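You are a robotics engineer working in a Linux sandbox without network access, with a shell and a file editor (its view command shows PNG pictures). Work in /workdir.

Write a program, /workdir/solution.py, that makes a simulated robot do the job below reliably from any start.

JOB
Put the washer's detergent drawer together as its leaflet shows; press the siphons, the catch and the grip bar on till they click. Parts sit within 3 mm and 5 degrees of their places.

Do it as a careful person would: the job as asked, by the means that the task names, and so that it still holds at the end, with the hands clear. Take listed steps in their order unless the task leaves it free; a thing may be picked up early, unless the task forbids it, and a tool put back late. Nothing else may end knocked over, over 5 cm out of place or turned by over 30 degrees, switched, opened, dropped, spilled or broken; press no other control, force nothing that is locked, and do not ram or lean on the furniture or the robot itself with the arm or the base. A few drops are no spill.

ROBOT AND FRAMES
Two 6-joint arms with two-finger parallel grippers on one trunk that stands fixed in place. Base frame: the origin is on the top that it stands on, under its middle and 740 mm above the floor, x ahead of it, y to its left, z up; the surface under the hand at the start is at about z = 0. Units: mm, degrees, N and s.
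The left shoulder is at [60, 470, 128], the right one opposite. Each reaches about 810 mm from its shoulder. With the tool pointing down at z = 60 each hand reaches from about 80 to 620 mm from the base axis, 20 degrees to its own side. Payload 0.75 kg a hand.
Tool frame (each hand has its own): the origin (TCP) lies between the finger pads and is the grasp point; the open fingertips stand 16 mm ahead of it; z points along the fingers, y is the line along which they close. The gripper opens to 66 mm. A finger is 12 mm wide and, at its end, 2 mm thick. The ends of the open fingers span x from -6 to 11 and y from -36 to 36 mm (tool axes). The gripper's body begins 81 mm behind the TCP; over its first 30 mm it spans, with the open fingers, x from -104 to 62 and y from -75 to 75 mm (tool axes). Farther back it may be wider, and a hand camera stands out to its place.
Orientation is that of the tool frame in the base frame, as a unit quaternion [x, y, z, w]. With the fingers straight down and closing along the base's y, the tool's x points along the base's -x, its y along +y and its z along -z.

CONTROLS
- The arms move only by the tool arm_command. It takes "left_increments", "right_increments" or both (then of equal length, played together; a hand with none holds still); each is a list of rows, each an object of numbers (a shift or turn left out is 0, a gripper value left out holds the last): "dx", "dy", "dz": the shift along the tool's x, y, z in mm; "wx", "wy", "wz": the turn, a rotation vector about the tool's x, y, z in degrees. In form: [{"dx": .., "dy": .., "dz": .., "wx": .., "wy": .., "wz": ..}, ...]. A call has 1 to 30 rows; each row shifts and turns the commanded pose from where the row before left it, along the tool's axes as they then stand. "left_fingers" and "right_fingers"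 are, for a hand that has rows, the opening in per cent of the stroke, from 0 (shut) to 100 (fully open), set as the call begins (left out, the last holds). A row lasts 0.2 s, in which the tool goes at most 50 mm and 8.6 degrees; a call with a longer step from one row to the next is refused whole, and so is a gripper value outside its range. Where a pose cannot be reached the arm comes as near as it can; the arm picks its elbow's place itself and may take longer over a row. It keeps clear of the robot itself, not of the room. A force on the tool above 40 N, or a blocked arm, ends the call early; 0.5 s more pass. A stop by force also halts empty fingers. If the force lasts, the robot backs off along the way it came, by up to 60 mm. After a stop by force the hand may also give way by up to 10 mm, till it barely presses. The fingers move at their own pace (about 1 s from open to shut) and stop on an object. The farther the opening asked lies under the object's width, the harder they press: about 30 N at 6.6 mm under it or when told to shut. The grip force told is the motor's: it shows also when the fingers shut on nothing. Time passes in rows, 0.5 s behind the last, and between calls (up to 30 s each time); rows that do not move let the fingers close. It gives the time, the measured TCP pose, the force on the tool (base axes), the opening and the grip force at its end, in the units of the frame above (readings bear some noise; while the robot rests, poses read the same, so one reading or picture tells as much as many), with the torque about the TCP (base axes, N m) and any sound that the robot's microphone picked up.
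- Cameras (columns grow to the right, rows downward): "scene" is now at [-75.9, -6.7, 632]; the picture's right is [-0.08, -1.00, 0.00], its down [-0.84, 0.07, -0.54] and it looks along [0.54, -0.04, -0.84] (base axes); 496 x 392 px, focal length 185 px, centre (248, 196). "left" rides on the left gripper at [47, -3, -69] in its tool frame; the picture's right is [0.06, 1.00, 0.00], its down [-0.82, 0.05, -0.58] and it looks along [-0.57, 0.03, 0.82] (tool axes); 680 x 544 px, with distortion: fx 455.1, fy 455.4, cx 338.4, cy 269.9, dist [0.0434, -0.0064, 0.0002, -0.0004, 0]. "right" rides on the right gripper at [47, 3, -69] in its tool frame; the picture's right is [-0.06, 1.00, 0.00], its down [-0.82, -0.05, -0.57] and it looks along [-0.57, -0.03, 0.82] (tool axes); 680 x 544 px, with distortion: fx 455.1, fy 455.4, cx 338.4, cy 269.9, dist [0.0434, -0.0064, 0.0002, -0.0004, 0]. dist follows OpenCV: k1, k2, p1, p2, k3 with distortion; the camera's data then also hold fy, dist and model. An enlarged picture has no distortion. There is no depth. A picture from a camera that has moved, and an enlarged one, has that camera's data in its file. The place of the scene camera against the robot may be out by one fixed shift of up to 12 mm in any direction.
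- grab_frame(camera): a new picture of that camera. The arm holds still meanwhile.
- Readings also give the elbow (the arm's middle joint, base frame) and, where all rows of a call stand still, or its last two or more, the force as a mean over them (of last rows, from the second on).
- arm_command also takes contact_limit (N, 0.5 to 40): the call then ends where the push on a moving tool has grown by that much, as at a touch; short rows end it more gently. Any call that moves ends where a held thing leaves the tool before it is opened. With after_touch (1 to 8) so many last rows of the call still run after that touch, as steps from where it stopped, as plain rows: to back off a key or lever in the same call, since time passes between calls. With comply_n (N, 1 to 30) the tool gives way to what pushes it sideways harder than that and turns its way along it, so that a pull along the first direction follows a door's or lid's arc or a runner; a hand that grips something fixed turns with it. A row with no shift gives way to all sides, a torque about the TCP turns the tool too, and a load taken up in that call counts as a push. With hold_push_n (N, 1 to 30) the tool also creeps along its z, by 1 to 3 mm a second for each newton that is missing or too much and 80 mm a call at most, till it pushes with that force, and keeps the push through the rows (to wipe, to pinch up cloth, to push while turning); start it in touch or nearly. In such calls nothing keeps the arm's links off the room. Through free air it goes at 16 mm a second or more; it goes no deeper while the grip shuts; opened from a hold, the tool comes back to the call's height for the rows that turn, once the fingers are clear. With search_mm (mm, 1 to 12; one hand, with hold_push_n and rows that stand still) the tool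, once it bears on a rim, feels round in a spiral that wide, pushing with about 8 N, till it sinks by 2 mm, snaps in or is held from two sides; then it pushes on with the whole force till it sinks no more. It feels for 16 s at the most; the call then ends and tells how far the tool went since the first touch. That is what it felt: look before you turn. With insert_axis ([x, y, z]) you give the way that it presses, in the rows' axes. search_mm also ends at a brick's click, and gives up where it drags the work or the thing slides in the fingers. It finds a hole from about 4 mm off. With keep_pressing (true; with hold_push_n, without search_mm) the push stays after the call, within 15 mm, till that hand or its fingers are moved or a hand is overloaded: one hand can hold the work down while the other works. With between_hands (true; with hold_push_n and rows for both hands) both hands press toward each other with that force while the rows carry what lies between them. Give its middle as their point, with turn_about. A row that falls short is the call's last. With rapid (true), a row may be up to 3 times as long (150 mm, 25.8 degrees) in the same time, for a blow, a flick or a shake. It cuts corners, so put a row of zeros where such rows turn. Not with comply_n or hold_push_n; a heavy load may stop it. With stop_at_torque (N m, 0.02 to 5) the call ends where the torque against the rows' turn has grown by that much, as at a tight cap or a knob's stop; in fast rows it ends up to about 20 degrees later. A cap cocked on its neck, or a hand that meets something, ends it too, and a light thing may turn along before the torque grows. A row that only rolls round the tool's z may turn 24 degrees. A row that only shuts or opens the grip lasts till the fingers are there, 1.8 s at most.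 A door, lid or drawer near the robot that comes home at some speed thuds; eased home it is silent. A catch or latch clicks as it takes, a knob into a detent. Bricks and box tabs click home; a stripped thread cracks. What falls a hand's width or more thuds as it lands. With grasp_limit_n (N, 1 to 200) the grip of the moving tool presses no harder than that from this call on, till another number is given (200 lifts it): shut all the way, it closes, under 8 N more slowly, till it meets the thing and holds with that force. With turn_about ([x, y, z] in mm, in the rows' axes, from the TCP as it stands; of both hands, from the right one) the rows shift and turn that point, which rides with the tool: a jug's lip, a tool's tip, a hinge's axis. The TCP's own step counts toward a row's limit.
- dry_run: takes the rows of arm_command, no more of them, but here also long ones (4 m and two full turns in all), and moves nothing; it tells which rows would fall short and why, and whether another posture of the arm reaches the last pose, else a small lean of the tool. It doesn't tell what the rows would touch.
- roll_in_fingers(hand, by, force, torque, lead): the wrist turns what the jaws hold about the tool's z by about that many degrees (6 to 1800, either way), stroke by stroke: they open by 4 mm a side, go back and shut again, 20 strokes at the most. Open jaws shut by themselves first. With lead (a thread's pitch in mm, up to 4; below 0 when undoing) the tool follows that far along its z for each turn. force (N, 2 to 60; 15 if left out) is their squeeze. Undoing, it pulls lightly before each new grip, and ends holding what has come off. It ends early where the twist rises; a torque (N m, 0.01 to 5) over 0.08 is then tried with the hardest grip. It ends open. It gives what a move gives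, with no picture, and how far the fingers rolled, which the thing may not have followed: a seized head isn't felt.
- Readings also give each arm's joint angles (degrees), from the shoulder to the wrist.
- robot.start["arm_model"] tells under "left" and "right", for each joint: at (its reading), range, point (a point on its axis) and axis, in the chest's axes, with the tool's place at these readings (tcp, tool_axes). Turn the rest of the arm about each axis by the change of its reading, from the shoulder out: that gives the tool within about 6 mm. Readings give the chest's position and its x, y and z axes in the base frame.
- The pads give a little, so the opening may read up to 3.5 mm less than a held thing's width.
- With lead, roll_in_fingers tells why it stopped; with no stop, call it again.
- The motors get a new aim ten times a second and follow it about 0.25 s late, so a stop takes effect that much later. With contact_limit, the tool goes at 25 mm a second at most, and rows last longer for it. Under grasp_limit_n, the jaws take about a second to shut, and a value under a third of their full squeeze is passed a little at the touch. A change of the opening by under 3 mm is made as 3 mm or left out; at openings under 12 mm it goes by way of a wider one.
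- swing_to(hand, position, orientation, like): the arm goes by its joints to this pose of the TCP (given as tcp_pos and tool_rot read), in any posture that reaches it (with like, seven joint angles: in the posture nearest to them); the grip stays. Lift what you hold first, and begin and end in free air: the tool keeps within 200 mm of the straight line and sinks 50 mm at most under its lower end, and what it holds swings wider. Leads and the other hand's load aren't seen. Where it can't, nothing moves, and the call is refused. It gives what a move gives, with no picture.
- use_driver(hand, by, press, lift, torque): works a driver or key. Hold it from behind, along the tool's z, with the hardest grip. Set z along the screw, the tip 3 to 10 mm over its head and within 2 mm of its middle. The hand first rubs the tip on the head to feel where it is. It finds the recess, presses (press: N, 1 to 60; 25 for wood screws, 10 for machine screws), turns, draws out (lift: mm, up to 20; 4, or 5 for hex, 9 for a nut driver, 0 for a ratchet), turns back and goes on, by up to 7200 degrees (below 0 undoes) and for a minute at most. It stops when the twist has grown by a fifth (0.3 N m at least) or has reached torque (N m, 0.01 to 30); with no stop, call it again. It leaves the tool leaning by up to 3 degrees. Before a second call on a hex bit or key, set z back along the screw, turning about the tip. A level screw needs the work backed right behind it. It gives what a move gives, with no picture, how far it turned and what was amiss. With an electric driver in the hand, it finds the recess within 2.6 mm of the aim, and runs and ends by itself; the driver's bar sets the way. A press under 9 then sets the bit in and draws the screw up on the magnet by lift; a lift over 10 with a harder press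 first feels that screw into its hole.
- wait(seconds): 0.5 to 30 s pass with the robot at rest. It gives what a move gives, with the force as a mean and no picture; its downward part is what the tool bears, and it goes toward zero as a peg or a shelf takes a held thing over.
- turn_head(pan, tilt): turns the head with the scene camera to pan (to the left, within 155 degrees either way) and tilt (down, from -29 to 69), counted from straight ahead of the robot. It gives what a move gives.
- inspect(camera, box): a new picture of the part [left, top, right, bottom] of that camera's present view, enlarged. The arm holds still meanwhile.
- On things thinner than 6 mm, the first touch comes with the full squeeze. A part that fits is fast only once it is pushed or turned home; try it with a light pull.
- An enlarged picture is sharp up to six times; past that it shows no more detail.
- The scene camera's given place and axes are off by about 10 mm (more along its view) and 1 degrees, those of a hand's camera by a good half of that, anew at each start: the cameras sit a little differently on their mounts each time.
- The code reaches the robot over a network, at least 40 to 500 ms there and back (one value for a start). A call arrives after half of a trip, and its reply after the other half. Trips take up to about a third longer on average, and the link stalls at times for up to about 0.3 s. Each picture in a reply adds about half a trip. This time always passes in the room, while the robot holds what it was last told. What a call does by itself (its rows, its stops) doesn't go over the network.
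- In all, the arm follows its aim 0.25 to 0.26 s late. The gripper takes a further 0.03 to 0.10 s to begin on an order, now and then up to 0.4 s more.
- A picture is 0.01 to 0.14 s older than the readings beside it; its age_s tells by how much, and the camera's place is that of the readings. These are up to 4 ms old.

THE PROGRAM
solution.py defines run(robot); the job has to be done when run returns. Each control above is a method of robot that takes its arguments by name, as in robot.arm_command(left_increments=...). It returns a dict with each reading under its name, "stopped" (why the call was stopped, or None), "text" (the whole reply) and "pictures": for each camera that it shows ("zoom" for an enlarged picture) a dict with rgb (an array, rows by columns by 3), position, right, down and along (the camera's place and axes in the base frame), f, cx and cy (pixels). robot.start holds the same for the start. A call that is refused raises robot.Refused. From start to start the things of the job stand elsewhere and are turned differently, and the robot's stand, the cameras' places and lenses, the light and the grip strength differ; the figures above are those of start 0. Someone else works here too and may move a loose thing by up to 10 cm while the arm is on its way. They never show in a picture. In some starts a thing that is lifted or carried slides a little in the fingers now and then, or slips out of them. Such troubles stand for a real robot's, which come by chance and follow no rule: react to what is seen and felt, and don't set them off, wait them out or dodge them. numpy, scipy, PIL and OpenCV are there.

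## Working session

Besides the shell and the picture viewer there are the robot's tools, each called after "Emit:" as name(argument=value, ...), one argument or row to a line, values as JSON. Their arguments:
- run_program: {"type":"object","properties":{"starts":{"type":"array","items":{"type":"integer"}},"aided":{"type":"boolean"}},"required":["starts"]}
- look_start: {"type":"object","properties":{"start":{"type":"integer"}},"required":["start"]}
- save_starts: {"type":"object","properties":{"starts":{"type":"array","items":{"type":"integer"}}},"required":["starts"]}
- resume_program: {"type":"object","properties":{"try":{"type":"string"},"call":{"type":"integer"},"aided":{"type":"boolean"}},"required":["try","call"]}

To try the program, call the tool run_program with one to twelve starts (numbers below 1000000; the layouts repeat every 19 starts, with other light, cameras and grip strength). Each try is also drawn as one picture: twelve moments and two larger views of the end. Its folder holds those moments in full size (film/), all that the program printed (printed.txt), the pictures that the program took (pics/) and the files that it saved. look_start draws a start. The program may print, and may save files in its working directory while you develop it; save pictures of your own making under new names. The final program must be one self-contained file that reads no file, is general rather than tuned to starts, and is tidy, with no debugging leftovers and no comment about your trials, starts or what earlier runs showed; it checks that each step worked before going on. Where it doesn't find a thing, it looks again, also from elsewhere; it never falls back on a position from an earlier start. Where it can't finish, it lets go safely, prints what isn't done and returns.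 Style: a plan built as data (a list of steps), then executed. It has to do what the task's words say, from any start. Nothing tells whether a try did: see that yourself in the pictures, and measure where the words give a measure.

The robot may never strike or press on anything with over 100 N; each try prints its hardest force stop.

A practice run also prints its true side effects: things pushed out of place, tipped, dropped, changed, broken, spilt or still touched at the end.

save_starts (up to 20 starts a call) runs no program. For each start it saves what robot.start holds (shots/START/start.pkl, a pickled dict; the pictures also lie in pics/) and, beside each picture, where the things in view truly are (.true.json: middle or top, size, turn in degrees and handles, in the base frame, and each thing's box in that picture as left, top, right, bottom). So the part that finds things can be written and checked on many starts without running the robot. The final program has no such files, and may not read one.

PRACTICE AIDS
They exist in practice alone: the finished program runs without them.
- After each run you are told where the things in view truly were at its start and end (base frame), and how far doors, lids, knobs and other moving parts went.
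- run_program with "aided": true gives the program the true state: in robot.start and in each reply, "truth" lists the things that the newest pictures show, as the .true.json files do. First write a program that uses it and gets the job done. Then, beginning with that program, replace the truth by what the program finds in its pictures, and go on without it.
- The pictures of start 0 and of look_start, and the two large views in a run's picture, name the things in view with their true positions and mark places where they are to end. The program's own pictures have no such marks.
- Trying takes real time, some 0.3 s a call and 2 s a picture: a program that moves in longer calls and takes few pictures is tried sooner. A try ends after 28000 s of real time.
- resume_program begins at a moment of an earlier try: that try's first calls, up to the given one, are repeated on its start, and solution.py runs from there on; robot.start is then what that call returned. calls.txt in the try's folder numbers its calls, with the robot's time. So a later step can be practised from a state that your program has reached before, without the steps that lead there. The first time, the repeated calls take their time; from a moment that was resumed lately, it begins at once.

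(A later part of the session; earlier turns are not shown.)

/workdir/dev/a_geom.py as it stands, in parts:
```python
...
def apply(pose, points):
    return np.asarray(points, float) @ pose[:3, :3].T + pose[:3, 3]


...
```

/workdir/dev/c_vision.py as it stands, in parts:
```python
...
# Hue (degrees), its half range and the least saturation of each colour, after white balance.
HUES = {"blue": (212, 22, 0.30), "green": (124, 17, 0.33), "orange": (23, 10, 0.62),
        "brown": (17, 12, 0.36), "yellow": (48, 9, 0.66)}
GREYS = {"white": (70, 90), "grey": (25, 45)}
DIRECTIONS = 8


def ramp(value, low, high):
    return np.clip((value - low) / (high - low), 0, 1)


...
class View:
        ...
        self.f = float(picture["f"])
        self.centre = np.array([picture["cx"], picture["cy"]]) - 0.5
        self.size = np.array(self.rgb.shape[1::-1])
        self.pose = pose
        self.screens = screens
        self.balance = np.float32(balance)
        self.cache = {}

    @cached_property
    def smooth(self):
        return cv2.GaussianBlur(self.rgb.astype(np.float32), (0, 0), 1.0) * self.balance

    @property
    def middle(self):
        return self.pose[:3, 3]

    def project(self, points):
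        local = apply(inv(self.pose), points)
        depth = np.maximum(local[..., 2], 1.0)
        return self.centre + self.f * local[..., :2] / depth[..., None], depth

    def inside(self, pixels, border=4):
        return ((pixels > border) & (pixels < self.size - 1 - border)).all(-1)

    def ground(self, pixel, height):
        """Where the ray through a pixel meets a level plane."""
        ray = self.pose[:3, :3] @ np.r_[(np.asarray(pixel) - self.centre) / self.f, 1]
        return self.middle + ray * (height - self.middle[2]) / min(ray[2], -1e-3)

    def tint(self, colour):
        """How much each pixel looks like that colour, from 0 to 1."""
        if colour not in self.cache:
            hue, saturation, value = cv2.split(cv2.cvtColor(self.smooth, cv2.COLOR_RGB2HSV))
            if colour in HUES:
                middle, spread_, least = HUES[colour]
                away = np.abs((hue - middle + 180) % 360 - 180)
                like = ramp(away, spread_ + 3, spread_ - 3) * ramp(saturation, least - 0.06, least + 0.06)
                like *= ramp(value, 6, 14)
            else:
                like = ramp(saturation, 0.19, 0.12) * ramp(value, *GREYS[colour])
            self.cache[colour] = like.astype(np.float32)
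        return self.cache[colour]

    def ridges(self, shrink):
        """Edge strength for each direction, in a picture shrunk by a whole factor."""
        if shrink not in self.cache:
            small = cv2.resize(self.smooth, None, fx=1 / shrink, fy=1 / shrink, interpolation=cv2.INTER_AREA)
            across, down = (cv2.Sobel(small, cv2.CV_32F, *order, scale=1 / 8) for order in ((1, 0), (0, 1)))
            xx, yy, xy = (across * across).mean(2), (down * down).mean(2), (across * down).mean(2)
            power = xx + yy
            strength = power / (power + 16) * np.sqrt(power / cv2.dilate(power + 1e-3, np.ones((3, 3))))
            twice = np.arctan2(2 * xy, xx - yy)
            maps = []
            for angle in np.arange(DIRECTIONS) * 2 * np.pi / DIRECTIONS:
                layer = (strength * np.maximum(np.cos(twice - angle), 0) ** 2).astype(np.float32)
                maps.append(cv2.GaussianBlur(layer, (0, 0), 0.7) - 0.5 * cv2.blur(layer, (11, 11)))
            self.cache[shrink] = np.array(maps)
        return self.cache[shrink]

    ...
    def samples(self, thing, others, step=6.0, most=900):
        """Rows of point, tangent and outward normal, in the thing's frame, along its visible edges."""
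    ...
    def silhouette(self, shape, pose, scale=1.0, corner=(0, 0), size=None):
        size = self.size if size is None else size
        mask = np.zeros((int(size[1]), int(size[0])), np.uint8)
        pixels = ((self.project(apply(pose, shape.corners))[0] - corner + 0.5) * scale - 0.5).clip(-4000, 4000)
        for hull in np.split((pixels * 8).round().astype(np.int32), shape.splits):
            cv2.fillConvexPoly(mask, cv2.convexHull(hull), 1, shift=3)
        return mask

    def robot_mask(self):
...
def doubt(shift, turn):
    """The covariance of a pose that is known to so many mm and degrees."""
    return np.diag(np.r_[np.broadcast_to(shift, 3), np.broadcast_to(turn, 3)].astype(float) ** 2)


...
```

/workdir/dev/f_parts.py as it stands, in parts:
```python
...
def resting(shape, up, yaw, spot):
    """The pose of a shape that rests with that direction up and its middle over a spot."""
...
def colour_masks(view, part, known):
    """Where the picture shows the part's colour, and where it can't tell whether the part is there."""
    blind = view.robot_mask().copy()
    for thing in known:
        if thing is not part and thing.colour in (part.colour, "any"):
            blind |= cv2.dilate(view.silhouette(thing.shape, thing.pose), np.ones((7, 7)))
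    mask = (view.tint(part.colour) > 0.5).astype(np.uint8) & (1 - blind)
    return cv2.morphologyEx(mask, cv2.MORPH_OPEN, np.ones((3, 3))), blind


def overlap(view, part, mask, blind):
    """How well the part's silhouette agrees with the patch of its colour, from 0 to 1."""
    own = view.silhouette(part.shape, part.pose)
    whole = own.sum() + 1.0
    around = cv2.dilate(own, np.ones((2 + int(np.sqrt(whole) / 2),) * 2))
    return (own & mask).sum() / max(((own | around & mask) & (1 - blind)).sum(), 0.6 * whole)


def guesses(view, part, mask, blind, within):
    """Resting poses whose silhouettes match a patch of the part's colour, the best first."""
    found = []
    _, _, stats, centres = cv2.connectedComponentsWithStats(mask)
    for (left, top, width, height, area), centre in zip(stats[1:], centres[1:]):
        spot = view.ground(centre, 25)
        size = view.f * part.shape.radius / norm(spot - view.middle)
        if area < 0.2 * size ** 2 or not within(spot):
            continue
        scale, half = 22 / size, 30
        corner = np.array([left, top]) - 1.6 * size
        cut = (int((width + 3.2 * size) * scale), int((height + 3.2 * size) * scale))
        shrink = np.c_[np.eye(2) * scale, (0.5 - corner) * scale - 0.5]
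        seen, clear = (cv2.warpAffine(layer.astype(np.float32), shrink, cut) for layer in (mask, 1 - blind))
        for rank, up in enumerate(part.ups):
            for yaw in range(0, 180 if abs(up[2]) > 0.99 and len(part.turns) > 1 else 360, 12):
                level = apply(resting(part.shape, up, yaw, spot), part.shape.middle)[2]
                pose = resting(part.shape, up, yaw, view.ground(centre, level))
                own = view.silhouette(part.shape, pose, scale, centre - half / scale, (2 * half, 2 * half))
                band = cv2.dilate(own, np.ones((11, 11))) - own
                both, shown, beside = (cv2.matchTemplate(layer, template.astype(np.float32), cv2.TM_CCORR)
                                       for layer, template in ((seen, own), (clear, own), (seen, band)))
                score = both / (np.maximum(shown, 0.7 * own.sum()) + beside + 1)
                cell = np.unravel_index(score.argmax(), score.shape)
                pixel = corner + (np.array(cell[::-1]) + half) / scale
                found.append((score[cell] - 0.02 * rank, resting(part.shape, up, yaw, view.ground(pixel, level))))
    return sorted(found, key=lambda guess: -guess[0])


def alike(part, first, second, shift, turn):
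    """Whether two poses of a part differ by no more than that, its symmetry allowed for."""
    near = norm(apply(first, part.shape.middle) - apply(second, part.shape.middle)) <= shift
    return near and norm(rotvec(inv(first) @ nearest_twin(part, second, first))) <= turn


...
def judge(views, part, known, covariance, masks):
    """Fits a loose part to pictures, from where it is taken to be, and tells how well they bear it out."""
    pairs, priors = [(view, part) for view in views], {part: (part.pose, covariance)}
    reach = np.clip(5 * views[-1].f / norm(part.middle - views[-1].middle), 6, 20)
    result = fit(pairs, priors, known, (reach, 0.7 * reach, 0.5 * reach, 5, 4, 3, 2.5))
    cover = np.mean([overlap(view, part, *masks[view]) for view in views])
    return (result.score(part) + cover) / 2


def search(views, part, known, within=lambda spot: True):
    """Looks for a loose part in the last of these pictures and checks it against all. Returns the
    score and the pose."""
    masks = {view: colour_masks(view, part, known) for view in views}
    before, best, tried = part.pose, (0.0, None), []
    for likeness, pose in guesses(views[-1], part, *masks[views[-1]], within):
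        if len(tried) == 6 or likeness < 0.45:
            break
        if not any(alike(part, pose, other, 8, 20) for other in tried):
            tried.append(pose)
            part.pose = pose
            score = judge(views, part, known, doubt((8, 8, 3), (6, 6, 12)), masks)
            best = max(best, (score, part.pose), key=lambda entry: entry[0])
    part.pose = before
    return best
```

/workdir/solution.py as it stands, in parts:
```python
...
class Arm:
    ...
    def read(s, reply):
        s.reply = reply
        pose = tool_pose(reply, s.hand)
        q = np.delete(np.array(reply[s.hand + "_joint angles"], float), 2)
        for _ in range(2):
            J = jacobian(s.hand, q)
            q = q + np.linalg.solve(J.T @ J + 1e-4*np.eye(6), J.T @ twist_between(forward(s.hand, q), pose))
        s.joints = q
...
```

View /tmp/m.png

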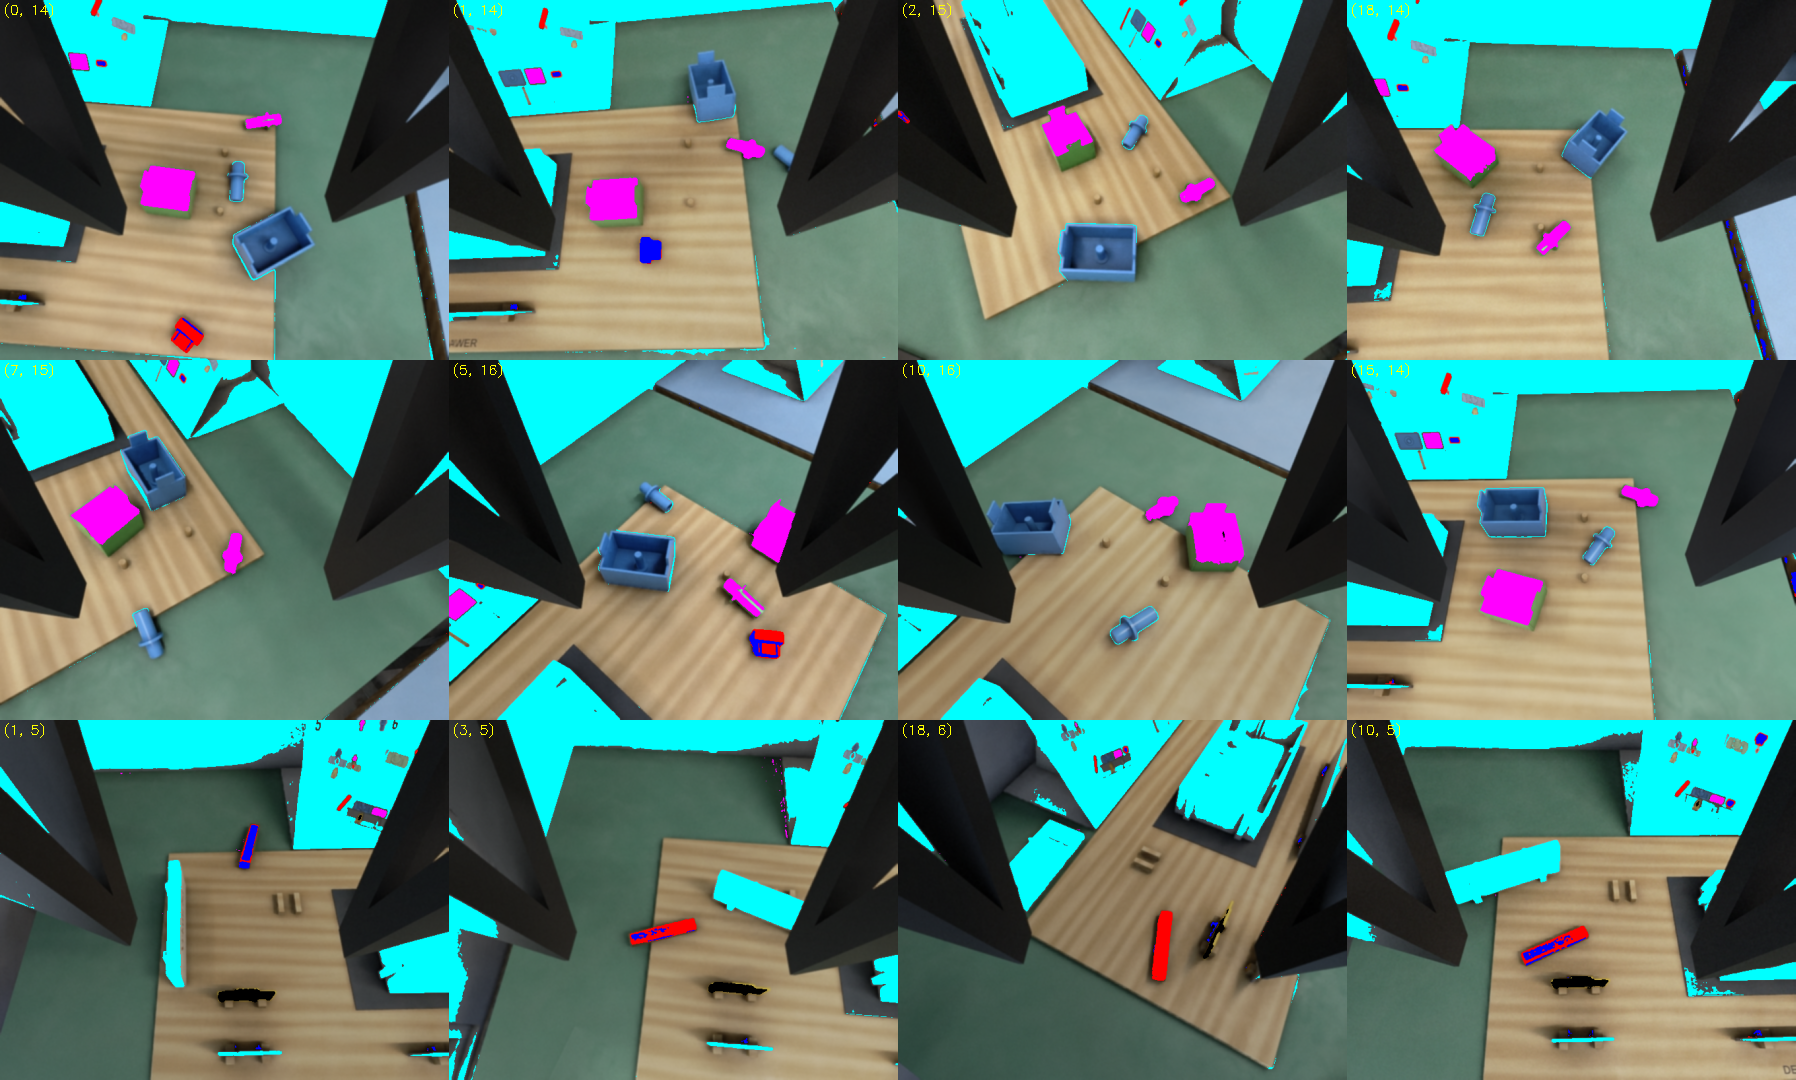

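```bash
cd /workdir; python3 - <<'E'
p='dev/c_vision.py'; t=open(p).read()
a=t.index('HUES = {'); b=t.index('GREYS =')
t=t[:a]+'''HUES = {"blue": (212, 25, 0.30), "green": (107, 32, 0.31), "orange": (19, 12, 0.50),
        "brown": (17, 12, 0.38), "yellow": (51, 9, 0.56)}
'''+t[b:]
t=t.replace("like = ramp(saturation, 0.19, 0.12) * ramp(value, *GREYS[colour])",
"""glow = 0.12 * ramp(value, 170, 120) * ramp(hue, 100, 70)
                like = ramp(saturation - glow, 0.18, 0.11) * ramp(value, *GREYS[colour])""")
open(p,'w').write(t)
E
(python3 /tmp/find2.py "[0,1,2,3,4]" a > /tmp/fa.txt & python3 /tmp/find2.py "[5,7,9,10,15,18]" b > /tmp/fb.txt; wait); grep -hE '^[0-9]+ ' /tmp/fa.txt /tmp/fb.txt | tr -s ' '
```

```text
0 5 0.86 e1 t1/0 | 0.76 e2 t3/0 
0 6 0.83 e6 t5/0 | 0.83 e2 t3/0 
0 7 0.84 e2 t1/0 | 0.81 e1 t5/0 
0 14 0.86 e1 t1/0 | 0.78 e1 t0/0 | 0.79 e2 t81/80 | 0.73 e1 t78/80 | 0.84 e3 t95/90 
0 15 0.87 e2 t1/0 | 0.79 e3 t2/0 | 0.80 e2 t80/80 | 0.66 e4 t92/80 | -- 
0 16 0.54 e273 t104/0 | 0.86 e2 t1/0 | 0.84 e1 t79/80 | 0.75 e3 t79/80 | 0.83 e0 t89/90 
0 17 -- | 0.78 e7 t87/0 | 0.55 e88 t176/80 | -- | 0.79 e2 t92/90 
1 5 0.41 e404 t2/0 | 0.64 e13 t1/10 
1 6 0.85 e7 t0/0 | 0.63 e9 t5/10 
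1 7 0.75 e2 t6/0 | 0.78 e9 t4/10 
1 14 0.90 e3 t12/12 | 0.82 e1 t0/0 | -- | 0.81 e4 t110/110 | 0.83 e2 t93/90 
1 15 -- | 0.81 e1 t0/0 | 0.88 e4 t81/80 | 0.80 e3 t110/110 | 0.48 e618 t90/90 
1 16 0.83 e16 t168/12 | 0.85 e1 t1/0 | 0.84 e1 t79/80 | 0.77 e6 t110/110 | 0.84 e3 t95/90 
1 17 -- | -- | -- | 0.60 e185 t175/110 | 0.82 e0 t92/90 
2 5 0.87 e1 t1/0 | 0.77 e1 t4/0 
2 6 0.89 e1 t2/0 | 0.80 e2 t4/0 
2 7 0.46 e359 t2/0 | 0.67 e2 t11/0 
2 14 0.75 e1 t3/0 | 0.81 e1 t0/0 | 0.77 e3 t80/80 | 0.82 e3 t79/80 | -- 
2 15 0.90 e16 t179/0 | 0.81 e2 t1/0 | 0.72 e2 t71/80 | 0.80 e3 t81/80 | -- 
2 16 0.49 e27 t94/0 | 0.86 e1 t1/0 | 0.84 e1 t79/80 | 0.81 e2 t80/80 | -- 
2 17 -- | 0.39 e16 t91/0 | -- | 0.47 e167 t111/80 | 0.77 e1 t90/90 
3 5 0.47 e361 t1/0 | 0.66 e2 t3/0 
3 6 0.87 e6 t1/0 | 0.76 e3 t1/0 
3 7 0.88 e1 t0/0 | 0.69 e1 t2/0 
3 14 0.88 e15 t176/0 | 0.84 e1 t0/0 | -- | 0.71 e2 t74/80 | -- 
3 15 0.85 e2 t1/0 | 0.77 e3 t5/0 | 0.84 e5 t110/110 | 0.80 e3 t80/80 | -- 
3 16 0.87 e1 t1/0 | 0.83 e1 t0/0 | 0.79 e1 t109/110 | 0.67 e2 t71/80 | -- 
3 17 -- | 0.50 e7 t3/0 | -- | 0.50 e100 t82/80 | 0.80 e2 t93/90 
4 5 0.52 e349 t3/0 | 0.73 e1 t4/0 
4 6 0.83 e5 t2/0 | 0.65 e4 t2/0 
4 7 0.62 e394 t6/0 | 0.83 e2 t4/0 
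4 14 0.89 e1 t11/11 | 0.80 e2 t0/0 | 0.85 e1 t79/79 | 0.73 e1 t81/80 | -- 
4 15 0.87 e2 t11/11 | 0.83 e3 t2/0 | 0.89 e3 t79/79 | 0.53 e13 t107/80 | -- 
4 16 -- | 0.86 e2 t1/0 | 0.82 e2 t79/79 | 0.76 e1 t80/80 | -- 
4 17 -- | 0.65 e9 t87/0 | -- | -- | 0.78 e2 t179/180 
5 5 0.88 e2 t1/0 | 0.82 e2 t4/0 
5 6 0.86 e1 t1/0 | 0.82 e1 t2/0 
5 7 0.87 e7 t1/0 | 0.84 e2 t2/0 
5 14 0.82 e1 t1/0 | 0.72 e7 t173/16 | 0.82 e2 t80/80 | 0.84 e1 t81/80 | 0.86 e1 t93/90 
5 15 0.84 e2 t0/0 | 0.74 e14 t6/16 | 0.83 e2 t80/80 | 0.68 e3 t81/80 | -- 
5 16 0.85 e1 t1/0 | -- | 0.84 e2 t81/80 | 0.80 e0 t81/80 | 0.85 e0 t90/90 
5 17 -- | -- | -- | 0.85 e0 t81/80 | 0.84 e1 t87/90 
7 5 0.80 e16 t3/0 | 0.74 e-1 t4/? 
7 6 0.82 e8 t0/0 | 0.76 e-1 t4/? 
7 7 0.61 e376 t6/0 | 0.75 e-1 t8/? 
7 14 0.57 e22 t88/0 | 0.89 e0 t1/0 | 0.85 e2 t108/110 | 0.87 e4 t81/80 | -- 
7 15 0.83 e1 t1/0 | -- | 0.84 e3 t110/110 | 0.87 e3 t81/80 | -- 
7 16 0.70 e1 t7/0 | 0.84 e0 t0/0 | 0.46 e459 t80/110 | 0.85 e1 t80/80 | -- 
7 17 0.32 e28 t93/0 | 0.89 e1 t0/0 | 0.50 e206 t83/110 | -- | 0.82 e-1 t89/? 
9 5 0.88 e1 t1/0 | 0.83 e-1 t3/? 
9 6 0.84 e1 t1/0 | 0.74 e-1 t0/? 
9 7 0.57 e379 t6/0 | 0.82 e-1 t2/? 
9 14 0.86 e1 t0/0 | 0.82 e2 t1/0 | 0.84 e0 t80/80 | 0.84 e1 t80/80 | 0.84 e1 t79/79 
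9 15 0.81 e2 t1/0 | 0.83 e2 t1/0 | 0.83 e2 t80/80 | 0.85 e2 t80/80 | -- 
9 16 0.54 e394 t90/0 | 0.85 e1 t1/0 | 0.75 e2 t80/80 | 0.83 e0 t81/80 | 0.64 e10 t88/79 
9 17 -- | -- | 0.75 e2 t92/80 | 0.57 e155 t106/80 | 0.82 e3 t90/79 
10 5 0.91 e1 t1/0 | 0.63 e1 t13/0 
10 6 0.85 e0 t0/0 | 0.79 e2 t8/0 
10 7 0.84 e1 t1/0 | 0.74 e0 t2/0 
10 14 0.90 e2 t9/10 | 0.89 e1 t1/0 | 0.80 e1 t80/80 | 0.75 e1 t99/99 | -- 
10 15 0.93 e1 t9/10 | 0.87 e0 t1/0 | 0.77 e3 t80/80 | 0.75 e2 t104/99 | -- 
10 16 0.51 e17 t92/10 | 0.73 e1 t0/0 | 0.83 e3 t81/80 | 0.74 e3 t103/99 | -- 
10 17 -- | -- | 0.75 e2 t82/80 | -- | 0.71 e7 t87/90 
15 5 0.59 e394 t93/101 | 0.76 e1 t2/0 
15 6 0.94 e4 t101/101 | 0.80 e2 t4/0 
15 7 0.49 e171 t4/101 | 0.79 e1 t3/0 
15 14 0.72 e3 t2/0 | 0.84 e1 t1/0 | 0.81 e4 t80/80 | 0.80 e4 t110/110 | -- 
15 15 0.84 e2 t1/0 | 0.82 e4 t2/0 | 0.81 e5 t82/80 | 0.65 e3 t110/110 | -- 
15 16 0.85 e1 t0/0 | 0.83 e0 t1/0 | 0.80 e1 t80/80 | 0.79 e6 t110/110 | -- 
15 17 -- | 0.93 e16 t180/0 | -- | -- | 0.82 e2 t81/90 
18 5 0.91 e0 t90/90 | 0.66 e3 t7/0 
18 6 0.53 e53 t5/90 | 0.75 e1 t5/0 
18 7 0.87 e1 t90/90 | 0.78 e2 t2/0 
18 14 0.93 e1 t11/11 | 0.42 e10 t4/0 | -- | 0.86 e3 t80/80 | -- 
18 15 0.86 e25 t174/11 | 0.83 e3 t1/0 | 0.77 e3 t81/80 | 0.78 e2 t80/80 | -- 
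18 16 0.77 e15 t169/11 | 0.66 e0 t0/0 | 0.83 e1 t80/80 | 0.84 e2 t80/80 | -- 
18 17 -- | -- | -- | 0.86 e4 t80/80 | 0.64 e-1 t98/? 
```

```bash
cd /workdir; python3 - <<'E'
p='dev/c_vision.py'; t=open(p).read()
t=t.replace('''    def ridges(self, shrink):
''','''    @cached_property
    def contrast(self):
        """How sharply the brightness changes at each pixel, from 0 to 1."""
        level = np.log(self.smooth.mean(2) + 20)
        across, down = (cv2.Sobel(level, cv2.CV_32F, *order, scale=1 / 8) for order in ((1, 0), (0, 1)))
        return ramp(np.hypot(across, down), 0.025, 0.07)

    @cached_property
    def off_table(self):
        """The pixels that show something beyond the work area."""
        mask = np.ones(self.size[::-1], np.uint8)
        grid = np.stack(np.meshgrid(*(np.linspace(*span, 40) for span in WORK_AREA), [0, 60]), -1).reshape(-1, 3)
        pixels, depth = self.project(grid)
        hull = cv2.convexHull(pixels[depth > 40].astype(np.int32))
        return cv2.fillConvexPoly(mask, hull, 0)

    def ridges(self, shrink):
''')
t=t.replace('DIRECTIONS = 8\n','DIRECTIONS = 8\nWORK_AREA = ((-330, 300), (-580, 580))\n')
open(p,'w').write(t)
p='dev/f_parts.py'; t=open(p).read()
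t=t.replace("blind = view.robot_mask().copy()","blind = view.robot_mask() | view.off_table")
t=t.replace('''def guesses(view,''','''def explained(view, part, known):
    """The share of the edges seen inside the part's silhouette that its model accounts for."""
    inner = cv2.erode(view.silhouette(part.shape, part.pose) & (1 - view.robot_mask()), np.ones((7, 7)))
    drawn = np.zeros_like(inner)
    pixels = view.project(apply(part.pose, view.samples(part, known, 2, 4000)[:, 0]))[0].round().astype(int)
    drawn[np.clip(pixels[:, 1], 0, view.size[1] - 1), np.clip(pixels[:, 0], 0, view.size[0] - 1)] = 1
    seen, slack = view.contrast * inner, 0.02 * inner.sum() + 1
    return ((seen * cv2.dilate(drawn, np.ones((5, 5)))).sum() + slack) / (seen.sum() + slack)


def guesses(view,''')
t=t.replace("len(part.turns) > 1 else 360, 12):","len(part.turns) > 1 else 360, stride):")
t=t.replace("    found = []\n    _, _, stats","    found, stride = [], 6 if part.shape.radius > 70 else 10\n    _, _, stats")
t=t.replace("scale, half = 22 / size, 30","scale, half = 30 / size, 42")
t=t.replace("corner = np.array([left, top]) - 1.6 * size","corner = np.array([left, top]) - 1.7 * size").replace("3.2 * size","3.4 * size")
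t=t.replace("found.append((score[cell] - 0.02 * rank, resting(part.shape, up, yaw, view.ground(pixel, level))))","found.append((score[cell], rank, resting(part.shape, up, yaw, view.ground(pixel, level))))")
t=t.replace("key=lambda guess: -guess[0])","key=lambda guess: 0.02 * guess[1] - guess[0])")
t=t.replace('''    cover = np.mean([overlap(view, part, *masks[view]) for view in views])
    return (result.score(part) + cover) / 2''','''    cover = np.mean([overlap(view, part, *masks[view]) for view in views])
    return 0.4 * result.score(part) + 0.4 * cover + 0.2 * np.mean([explained(view, part, known) for view in views])''')
t=t.replace('''    for likeness, pose in guesses(views[-1], part, *masks[views[-1]], within):
        if len(tried) == 6 or likeness < 0.45:
            break
        if not any(alike(part, pose, other, 8, 20) for other in tried):
            tried.append(pose)
            part.pose = pose
            score = judge(views, part, known, doubt((8, 8, 3), (6, 6, 12)), masks)
''','''    for likeness, rank, pose in guesses(views[-1], part, *masks[views[-1]], within):
        if len(tried) == 10 or likeness < max(0.45, 0.8 * best[0]):
            break
        if not any(alike(part, pose, other, 10, 22) for other in tried):
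            tried.append(pose)
            part.pose = pose
            score = judge(views, part, known, doubt((8, 8, 3), (5, 5, 12)), masks) - 0.005 * rank
''')
t=t.replace("if area < 0.2 * size ** 2 or","if area < 0.12 * size ** 2 or")
open(p,'w').write(t)
E
time (python3 /tmp/find2.py "[0,1,2,3,4]" a > /tmp/fa.txt & python3 /tmp/find2.py "[5,7,9,10,15,18]" b > /tmp/fb.txt; wait); grep -hE '^[0-9]+ ' /tmp/fa.txt /tmp/fb.txt | tr -s ' ' | python3 -c "
import sys,re
good=[];
for l in sys.stdin:
    for k,c in enumerate(l.split('|')):
        m=re.search(r'(0\.\d+) e(-?\d+) t(\d+)/(\S+)',c)
        if not m: continue
        bad=int(m[2])>6 or (m[4]!='?' and abs(int(m[3])-int(m[4]))>12)
        if bad: print(l.split()[:2],k,m[0])
        else: good.append(float(m[1]))
import numpy as np; print(len(good),np.percentile(good,[2,10,50]))"
```

```text
['0', '16'] 0 0.36 e252 t91/0
['0', '17'] 2 0.52 e96 t112/80
['1', '5'] 1 0.60 e8 t3/10
['1', '6'] 1 0.69 e9 t5/10
['1', '7'] 1 0.82 e9 t4/10
['1', '15'] 4 0.54 e618 t90/90
['1', '17'] 3 0.63 e175 t113/110
['2', '16'] 0 0.49 e26 t8/0
['2', '17'] 1 0.50 e4 t90/0
['2', '17'] 3 0.48 e194 t113/80
['3', '17'] 1 0.47 e7 t88/0
['3', '17'] 3 0.54 e100 t82/80
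['4', '7'] 0 0.63 e401 t101/0
['4', '15'] 3 0.56 e8 t78/80
['4', '16'] 0 0.36 e31 t91/11
['5', '14'] 1 0.75 e7 t13/16
['5', '15'] 1 0.62 e8 t7/16
['7', '7'] 0 0.66 e402 t92/0
['7', '14'] 0 0.47 e22 t88/0
['7', '16'] 1 0.77 e11 t7/0
['7', '16'] 2 0.51 e392 t111/110
['7', '17'] 0 0.28 e27 t88/0
['7', '17'] 2 0.49 e208 t80/110
['9', '16'] 4 0.57 e10 t88/79
['9', '17'] 3 0.58 e155 t116/80
['10', '6'] 0 0.75 e7 t1/0
['10', '16'] 0 0.56 e10 t9/10
['10', '17'] 4 0.75 e7 t87/90
['18', '6'] 0 0.76 e8 t87/90
['18', '7'] 0 0.80 e11 t98/90
['18', '14'] 1 0.39 e14 t86/0
197 [0.61 0.7  0.78]
real	1m21.573s
user	2m23.620s
sys	0m0.656s
```

```bash
cd /workdir; ls; ls dev; cat dev/a_geom.py dev/b_models.py
```

```text
dev
pics
runs
shots
solution.py
start0
tt.py
a_geom.py
b_models.py
base0.py
bundle.py
c_vision.py
d_arm.py
f_parts.py
k0.py
loc9.pkl
loc9.py
loc9b.py
measure.py
mont.py
off.py
t_servo.txt
v0.py
"""Puts the washer's detergent drawer together, in the order of its leaflet.

Every part has a small model made of boxes and cylinders. The hand cameras fit these models to the
edges in their pictures; one hand carries a part while the other watches it from the side, and the
part is steered into its place on the drawer body by what both cameras measure.
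Units are mm, degrees and N. Poses are 4 x 4 matrices.
"""
import itertools
from dataclasses import dataclass, field
from functools import cache, cached_property

import cv2
import numpy as np
from scipy.spatial import ConvexHull, cKDTree
from scipy.spatial.transform import Rotation

# ---------------------------------------------------------------- poses

UP = np.array([0.0, 0.0, 1.0])


def rot(vector):
    return cv2.Rodrigues(np.radians(np.asarray(vector, float)))[0]


def rot_x(angle):
    return rot([angle, 0, 0])


def rot_y(angle):
    return rot([0, angle, 0])


def rot_z(angle):
    return rot([0, 0, angle])


def rotvec(pose):
    return np.degrees(Rotation.from_matrix(pose[:3, :3]).as_rotvec())


def frame(point=(0, 0, 0), axes=None):
    pose = np.eye(4)
    pose[:3, 3] = point
    if axes is not None:
        pose[:3, :3] = axes
    return pose


def inv(pose):
    return frame(-pose[:3, :3].T @ pose[:3, 3], pose[:3, :3].T)


def apply(pose, points):
    return np.asarray(points, float) @ pose[:3, :3].T + pose[:3, 3]


def unit(vector):
    vector = np.asarray(vector, float)
    return vector / (np.linalg.norm(vector, axis=-1, keepdims=True) + 1e-12)


def norm(vector):
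    return float(np.linalg.norm(vector))


def shifted(pose, shift):
    return frame(shift) @ pose


def nudged(pose, twist, pivot=None):
    """The pose shifted by twist[:3] and turned by twist[3:] about a pivot (its origin if none)."""
    pivot = pose[:3, 3] if pivot is None else pivot
    turn = rot(twist[3:])
    return frame(turn @ (pose[:3, 3] - pivot) + pivot + twist[:3], turn @ pose[:3, :3])


def twist_between(start, end, pivot=None):
    """The twist with which `nudged` takes start to end."""
    pivot = start[:3, 3] if pivot is None else pivot
    motion = end @ inv(start)
    return np.r_[apply(motion, pivot) - pivot, rotvec(motion)]


def blend(start, end, share):
    return nudged(start, share * twist_between(start, end))


def angle_between(first, second):
    return float(np.degrees(np.arccos(np.clip(unit(first) @ unit(second), -1, 1))))


# ---------------------------------------------------------------- shapes

def box(x, y, z, bevel=0.0):
    """A box between the given (low, high) pairs; a single number is a width about zero."""
    spans = [(-s / 2, s / 2) if np.isscalar(s) else (min(s), max(s)) for s in (x, y, z)]
    return [s[0] for s in spans] + [s[1] for s in spans] + [bevel]


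def rod(radius, z, x=0.0, y=0.0, chamfer=0.0):
    """An upright cylinder, with a chamfer round its top."""
    return [x, y, radius, z[0], z[1], chamfer]


def ring(radius, z, x=0.0, y=0.0, spacing=0.8):
    """Points and tangents of a level circle."""
    angles = np.linspace(0, 2 * np.pi, 4 * int(2 + np.pi * radius / spacing / 2), endpoint=False)
    out = np.stack([np.cos(angles), np.sin(angles), 0 * angles], 1)
    return out * radius + [x, y, z], np.cross(UP, out)


def line(start, end):
    """Points and tangents of a straight edge."""
    shares = spread(0, 1, 1 / norm(end - start))
    return start + shares[:, None] * (end - start), np.tile(unit(end - start), (len(shares), 1))


def outline(x, y, z):
    """The edges of a level rectangle."""
    corners = np.array([[x[0], y[0], z], [x[1], y[0], z], [x[1], y[1], z], [x[0], y[1], z]], float)
    return [line(start, end) for start, end in zip(corners, np.roll(corners, -1, 0))]


def spread(low, high, spacing):
    count = max(1, int(round((high - low) / spacing)))
    return low + (np.arange(count) + 0.5) * (high - low) / count


class Shape:
    """A union of boxes and upright cylinders, with the edges that a camera can see on it."""

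    def __init__(self, boxes=(), rods=(), marks=(), spacing=1.0):
        self.boxes = np.array(boxes, float).reshape(-1, 7)
        self.rods = np.array(rods, float).reshape(-1, 6)
        self.marks = marks
        self.spacing = spacing
        corners = [np.array(list(itertools.product(*zip(b[:3], b[3:6])))) for b in self.boxes]
        corners += [np.concatenate([ring(r, z, x, y, r / 2)[0] for z in (low, high)])
                    for x, y, r, low, high, _ in self.rods]
        self.splits = np.cumsum([len(hull) for hull in corners])[:-1]
        self.corners = np.concatenate(corners)
        self.low, self.high = self.corners.min(0), self.corners.max(0)
        self.middle = (self.low + self.high) / 2
        self.radius = norm(self.high - self.middle)
        self.bounds = self if len(corners) == 1 else Shape([[*self.low, *self.high, 0]])
        self.creases = None

    def distance(self, points):
        """Signed distance of points from the surface."""
        best = np.full(len(points), np.inf)
        if len(self.boxes):
            over = np.maximum(self.boxes[:, :3] - points[:, None], points[:, None] - self.boxes[:, 3:6])
            outside = np.sqrt((np.maximum(over, 0) ** 2).sum(2))
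            best = (outside + np.minimum(over.max(2), 0)).min(1)
        for x, y, radius, low, high, _ in self.rods:
            side = np.hypot(points[:, 0] - x, points[:, 1] - y) - radius
            end = np.maximum(low - points[:, 2], points[:, 2] - high)
            gap = np.hypot(np.maximum(side, 0), np.maximum(end, 0)) + np.minimum(np.maximum(side, end), 0)
            best = np.minimum(best, gap)
        return best

    def hides(self, points, eye, margin=-0.05):
        """Which points are hidden from the eye by this shape, grown by a margin."""
        rays = (points - eye).astype(np.float32)
        rays[np.abs(rays) < 1e-6] = 1e-6
        hidden = np.zeros(len(points), bool)
        if len(self.boxes):
            enter, leave = np.float32(0), np.float32(1)
            for axis in range(3):
                step = 1 / rays[:, axis]
                low = np.outer((self.boxes[:, axis] - margin - eye[axis]).astype(np.float32), step)
                high = np.outer((self.boxes[:, axis + 3] + margin - eye[axis]).astype(np.float32), step)
                enter = np.maximum(enter, np.minimum(low, high))
                leave = np.minimum(leave, np.maximum(low, high))
            hidden |= (enter < leave).any(0)
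        rays = rays.astype(float)
        for x, y, radius, low, high, chamfer in self.rods:
            offset = eye[:2] - [x, y]
            square, along = (rays[:, :2] ** 2).sum(1), rays[:, :2] @ offset
            root = np.sqrt(np.maximum(along ** 2 - square * (offset @ offset - (radius + margin) ** 2), 0))
            ends = np.outer([low - margin - eye[2], high - chamfer + margin - eye[2]], 1 / rays[:, 2])
            enter = np.maximum(np.maximum((-along - root) / square, ends.min(0)), 0)
            hidden |= enter < np.minimum(np.minimum((-along + root) / square, ends.max(0)), 1)
        return hidden

    def raw_creases(self):
        """Rows of point, tangent, the two face normals and the bevel, along all edges of the solids."""
        rows = []

        def add(points, tangents, first, second, bevel):
            parts = [np.broadcast_to(part, points.shape) for part in (points, tangents, first, second)]
            rows.append(np.concatenate(parts + [np.full((len(points), 1), bevel)], 1))

        axes = np.eye(3)
        for b in self.boxes:
            for axis, one, two in itertools.product(range(3), (0, 1), (0, 1)):
                i, j = (axis + 1) % 3, (axis + 2) % 3
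                steps = spread(b[axis] + b[6], b[axis + 3] - b[6], self.spacing)
                points = np.outer(steps, axes[axis]) + axes[i] * b[i + 3 * one] + axes[j] * b[j + 3 * two]
                add(points, axes[axis], axes[i] * (2 * one - 1), axes[j] * (2 * two - 1), b[6])
        for x, y, radius, low, high, chamfer in self.rods:
            for size, height, side in ((radius, low, -1), (radius - chamfer, high, 1)):
                points, tangents = ring(size, height, x, y)
                out = np.cross(tangents, UP)
                add(points, tangents, unit(out + UP) if chamfer and side > 0 else out, side * UP, 0)
        return np.concatenate(rows)

    def free_creases(self, rows):
        """Which of these lie on an outer edge of the whole shape."""
        points, first, second = rows[:, :3], rows[:, 6:9], rows[:, 9:12]
        probes = (first + second, first - second, second - first)
        free = np.all([self.distance(points + 0.1 * probe) > 0 for probe in probes], 0)
        return free | (np.abs((first * second).sum(1)) > 0.5)

    def edges(self, eye):
        """Points, tangents and outward normals (zero off the outline) of the edges that face the eye."""
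        if self.creases is None:
            rows = self.raw_creases()
            self.creases = rows[self.free_creases(rows)]
        points, tangents, first, second = np.split(self.creases[:, :12], 4, 1)
        sight = unit(eye - points)
        facing = np.stack([(first * sight).sum(1), (second * sight).sum(1)])
        rim = facing.min(0) < 0.03
        out = unit(np.cross(tangents, sight))
        out *= np.sign((out * (first + second)).sum(1))[:, None]
        rounding = np.where(rim[:, None], out, unit(first + second)) - first - second
        keep = facing.max(0) > 0
        found = [(points[keep], (rounding * self.creases[:, 12:])[keep], tangents[keep], (out * rim[:, None])[keep])]
        for x, y, radius, low, high, chamfer in self.rods:
            offset = eye[:2] - [x, y]
            if norm(offset) > 1.5 * radius:
                heights = np.outer(spread(low, high - chamfer, 0.8), UP)
                for side in (-1, 1):
                    angle = np.arctan2(offset[1], offset[0]) + side * np.arccos(radius / norm(offset))
                    out = np.array([np.cos(angle), np.sin(angle), 0]) + 0 * heights
                    found.append((heights + [x, y, 0] + radius * out, 0 * out, UP + 0 * out, out))
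        found += [(points, 0 * points, tangents, 0 * points) for points, tangents in self.marks]
        return [np.concatenate(part) for part in zip(*found)]

    @cache
    def skin(self, spacing):
        """Points spread over the surface."""
        points = []
        for b in self.boxes:
            steps = [np.linspace(b[i], b[i + 3], 2 + int((b[i + 3] - b[i]) / spacing)) for i in range(3)]
            grid = np.stack(np.meshgrid(*steps), -1).reshape(-1, 3)
            points.append(grid[((grid == b[:3]) | (grid == b[3:6])).any(1)])
        for x, y, radius, low, high, _ in self.rods:
            heights = np.linspace(low, high, 2 + int((high - low) / spacing))
            points += [ring(radius, z, x, y, spacing)[0] for z in heights]
        return np.concatenate(points)


class Screen:
    """A convex piece of the robot, in a camera's frame, that hides what lies behind it."""

    def __init__(self, corners, margin):
        planes = np.unique(ConvexHull(corners).equations.round(5), axis=0)
        self.normals, self.limits = planes[:, :3], margin - planes[:, 3]

    def hides(self, points):
        rates = points @ self.normals.T
        shares = self.limits / np.where(np.abs(rates) < 1e-9, 1e-9, rates)
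        enter = np.where(rates < 0, shares, 0).max(1, initial=0)
        return enter < np.where(rates >= 0, shares, 1).min(1, initial=1)


# ---------------------------------------------------------------- the parts
# A part's z points up and its x and y lie along the body's once it is fitted.

SIGNS = (-1, 1)
BOARD_TOP, MAT_TOP = 9.0, 11.0
BOARD_X, BOARD_Y = (-178, 158), (-400, 420)
RACKS = {"long divider": (-134.5, 0), "liquid flap": (-70, 310), "short divider": (-130, 310)}


def body_shape():
    """The drawer body: x across it, y along it toward the front panel, z up from its underside."""
    boxes = [box(132, 260, (0.5, 4), 0.6)]
    for side in SIGNS:
        boxes += [box((62.9 * side, 66 * side), 260, (4, 52), 0.6),
                  box(125.8, (126.9 * side, 130 * side), (4, 52), 0.6),
                  box((38 * side, 42 * side), (130, 134), (0.5, 50), 0.9),
                  box((38 * side, 47.9 * side), (134, 137), (0.5, 50), 0.9)]
        boxes += [box((5 + 1.95 * way, 5 + 5.05 * way), (120.7 * side, 126.9 * side), (4, 48), 0.9) for way in SIGNS]
        boxes += [box((-62.9, -56.7), (y + 1.95 * side, y + 5.05 * side), (4, 48), 0.9) for y in (-45, 45)]
    boxes += [box((14, 56), (y - 1.5, y + 1.5), (4, 16), 0.9) for y in (110, 26, 20, -44)]
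    boxes += [box((28, 42), (-97, -73), (4, 36), 0.9), box((32, 38), (-93, -77), (36, 48), 0.9)]
    strokes = [edge for y in (-84.8, -3.2, 3.2) for edge in outline((-37.5, -22), (y - 1.6, y + 1.6), 4.2)]
    return Shape(boxes, marks=strokes)


def board_shape():
    """The board with its mat, racks and pegs, from the table's top under the middle of the drawer."""
    boxes = [box(BOARD_X, BOARD_Y, (0, BOARD_TOP), 1.0), box(170, (-150, 175), (BOARD_TOP, MAT_TOP), 0.3)]
    for side, end in itertools.product(SIGNS, SIGNS):
        for (x, y), half in zip(RACKS.values(), (95, 20, 20)):
            boxes.append(box((x + 2 * side, x + 10 * side), (y + end * half - 5, y + end * half + 5), (9, 23), 0.8))
    boxes += [box((45, 75), (241.5 + 8 * side, 241.5 + 16 * side), (9, 21), 0.8) for side in SIGNS]
    return Shape(boxes, [rod(4.4, (9, 23), x, -325, 1.0) for x in (-5, 85)], spacing=2.0)


def long_divider_shape():
    ribs = [box((-7.6, -1.5), (y + 1.95 * side, y + 5.05 * side), (0, 44), 0.9) for y in (-45, 45) for side in SIGNS]
    return Shape([box(3, 253, (0, 48), 0.6)] + ribs)


def plate_shape():
    return Shape([box(65.1, 3, (0, 48), 0.6), box(24, 3, (48, 62), 0.6)], spacing=0.7)


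def cup_shape(length):
    boxes, half = [box(54, length, (0, 3), 0.6)], length / 2
    for side in SIGNS:
        end = ((half - 3) * side, half * side)
        boxes += [box((24 * side, 27 * side), length, (3, 42), 0.6), box(48, end, (3, 42), 0.6),
                  box(24, end, (42, 60), 0.6)]
    return Shape(boxes, [rod(8, (3, 6)), rod(5, (6, 38), chamfer=0.9)])


def siphon_shape():
    return Shape(rods=[rod(8.5, (0, 32)), rod(14, (32, 35)), rod(8, (35, 53), chamfer=1.6)], spacing=0.8)


def catch_shape():
    return Shape([box(13, 23, (0, 13), 0.7), box(18, 32, (13, 24.3), 0.7)],
                 marks=outline((-3.7, 3.7), (-8.5, 8.5), -0.01), spacing=0.5)


def panel_shape():
    boxes = [box(152, 14, (0, 66), 2.5)]
    for side in SIGNS:
        boxes += [box((48.5 * side, 52 * side), (-11, -7), (0, 50), 0.6),
                  box((42.5 * side, 52 * side), (-14, -11), (0, 50), 0.6)]
    return Shape(boxes, [rod(3, (66, 74), 30 * side, 0, 1.0) for side in SIGNS])


def bar_shape():
    return Shape([box(90, 16, (0, 15), 1.0)], spacing=0.7)
```

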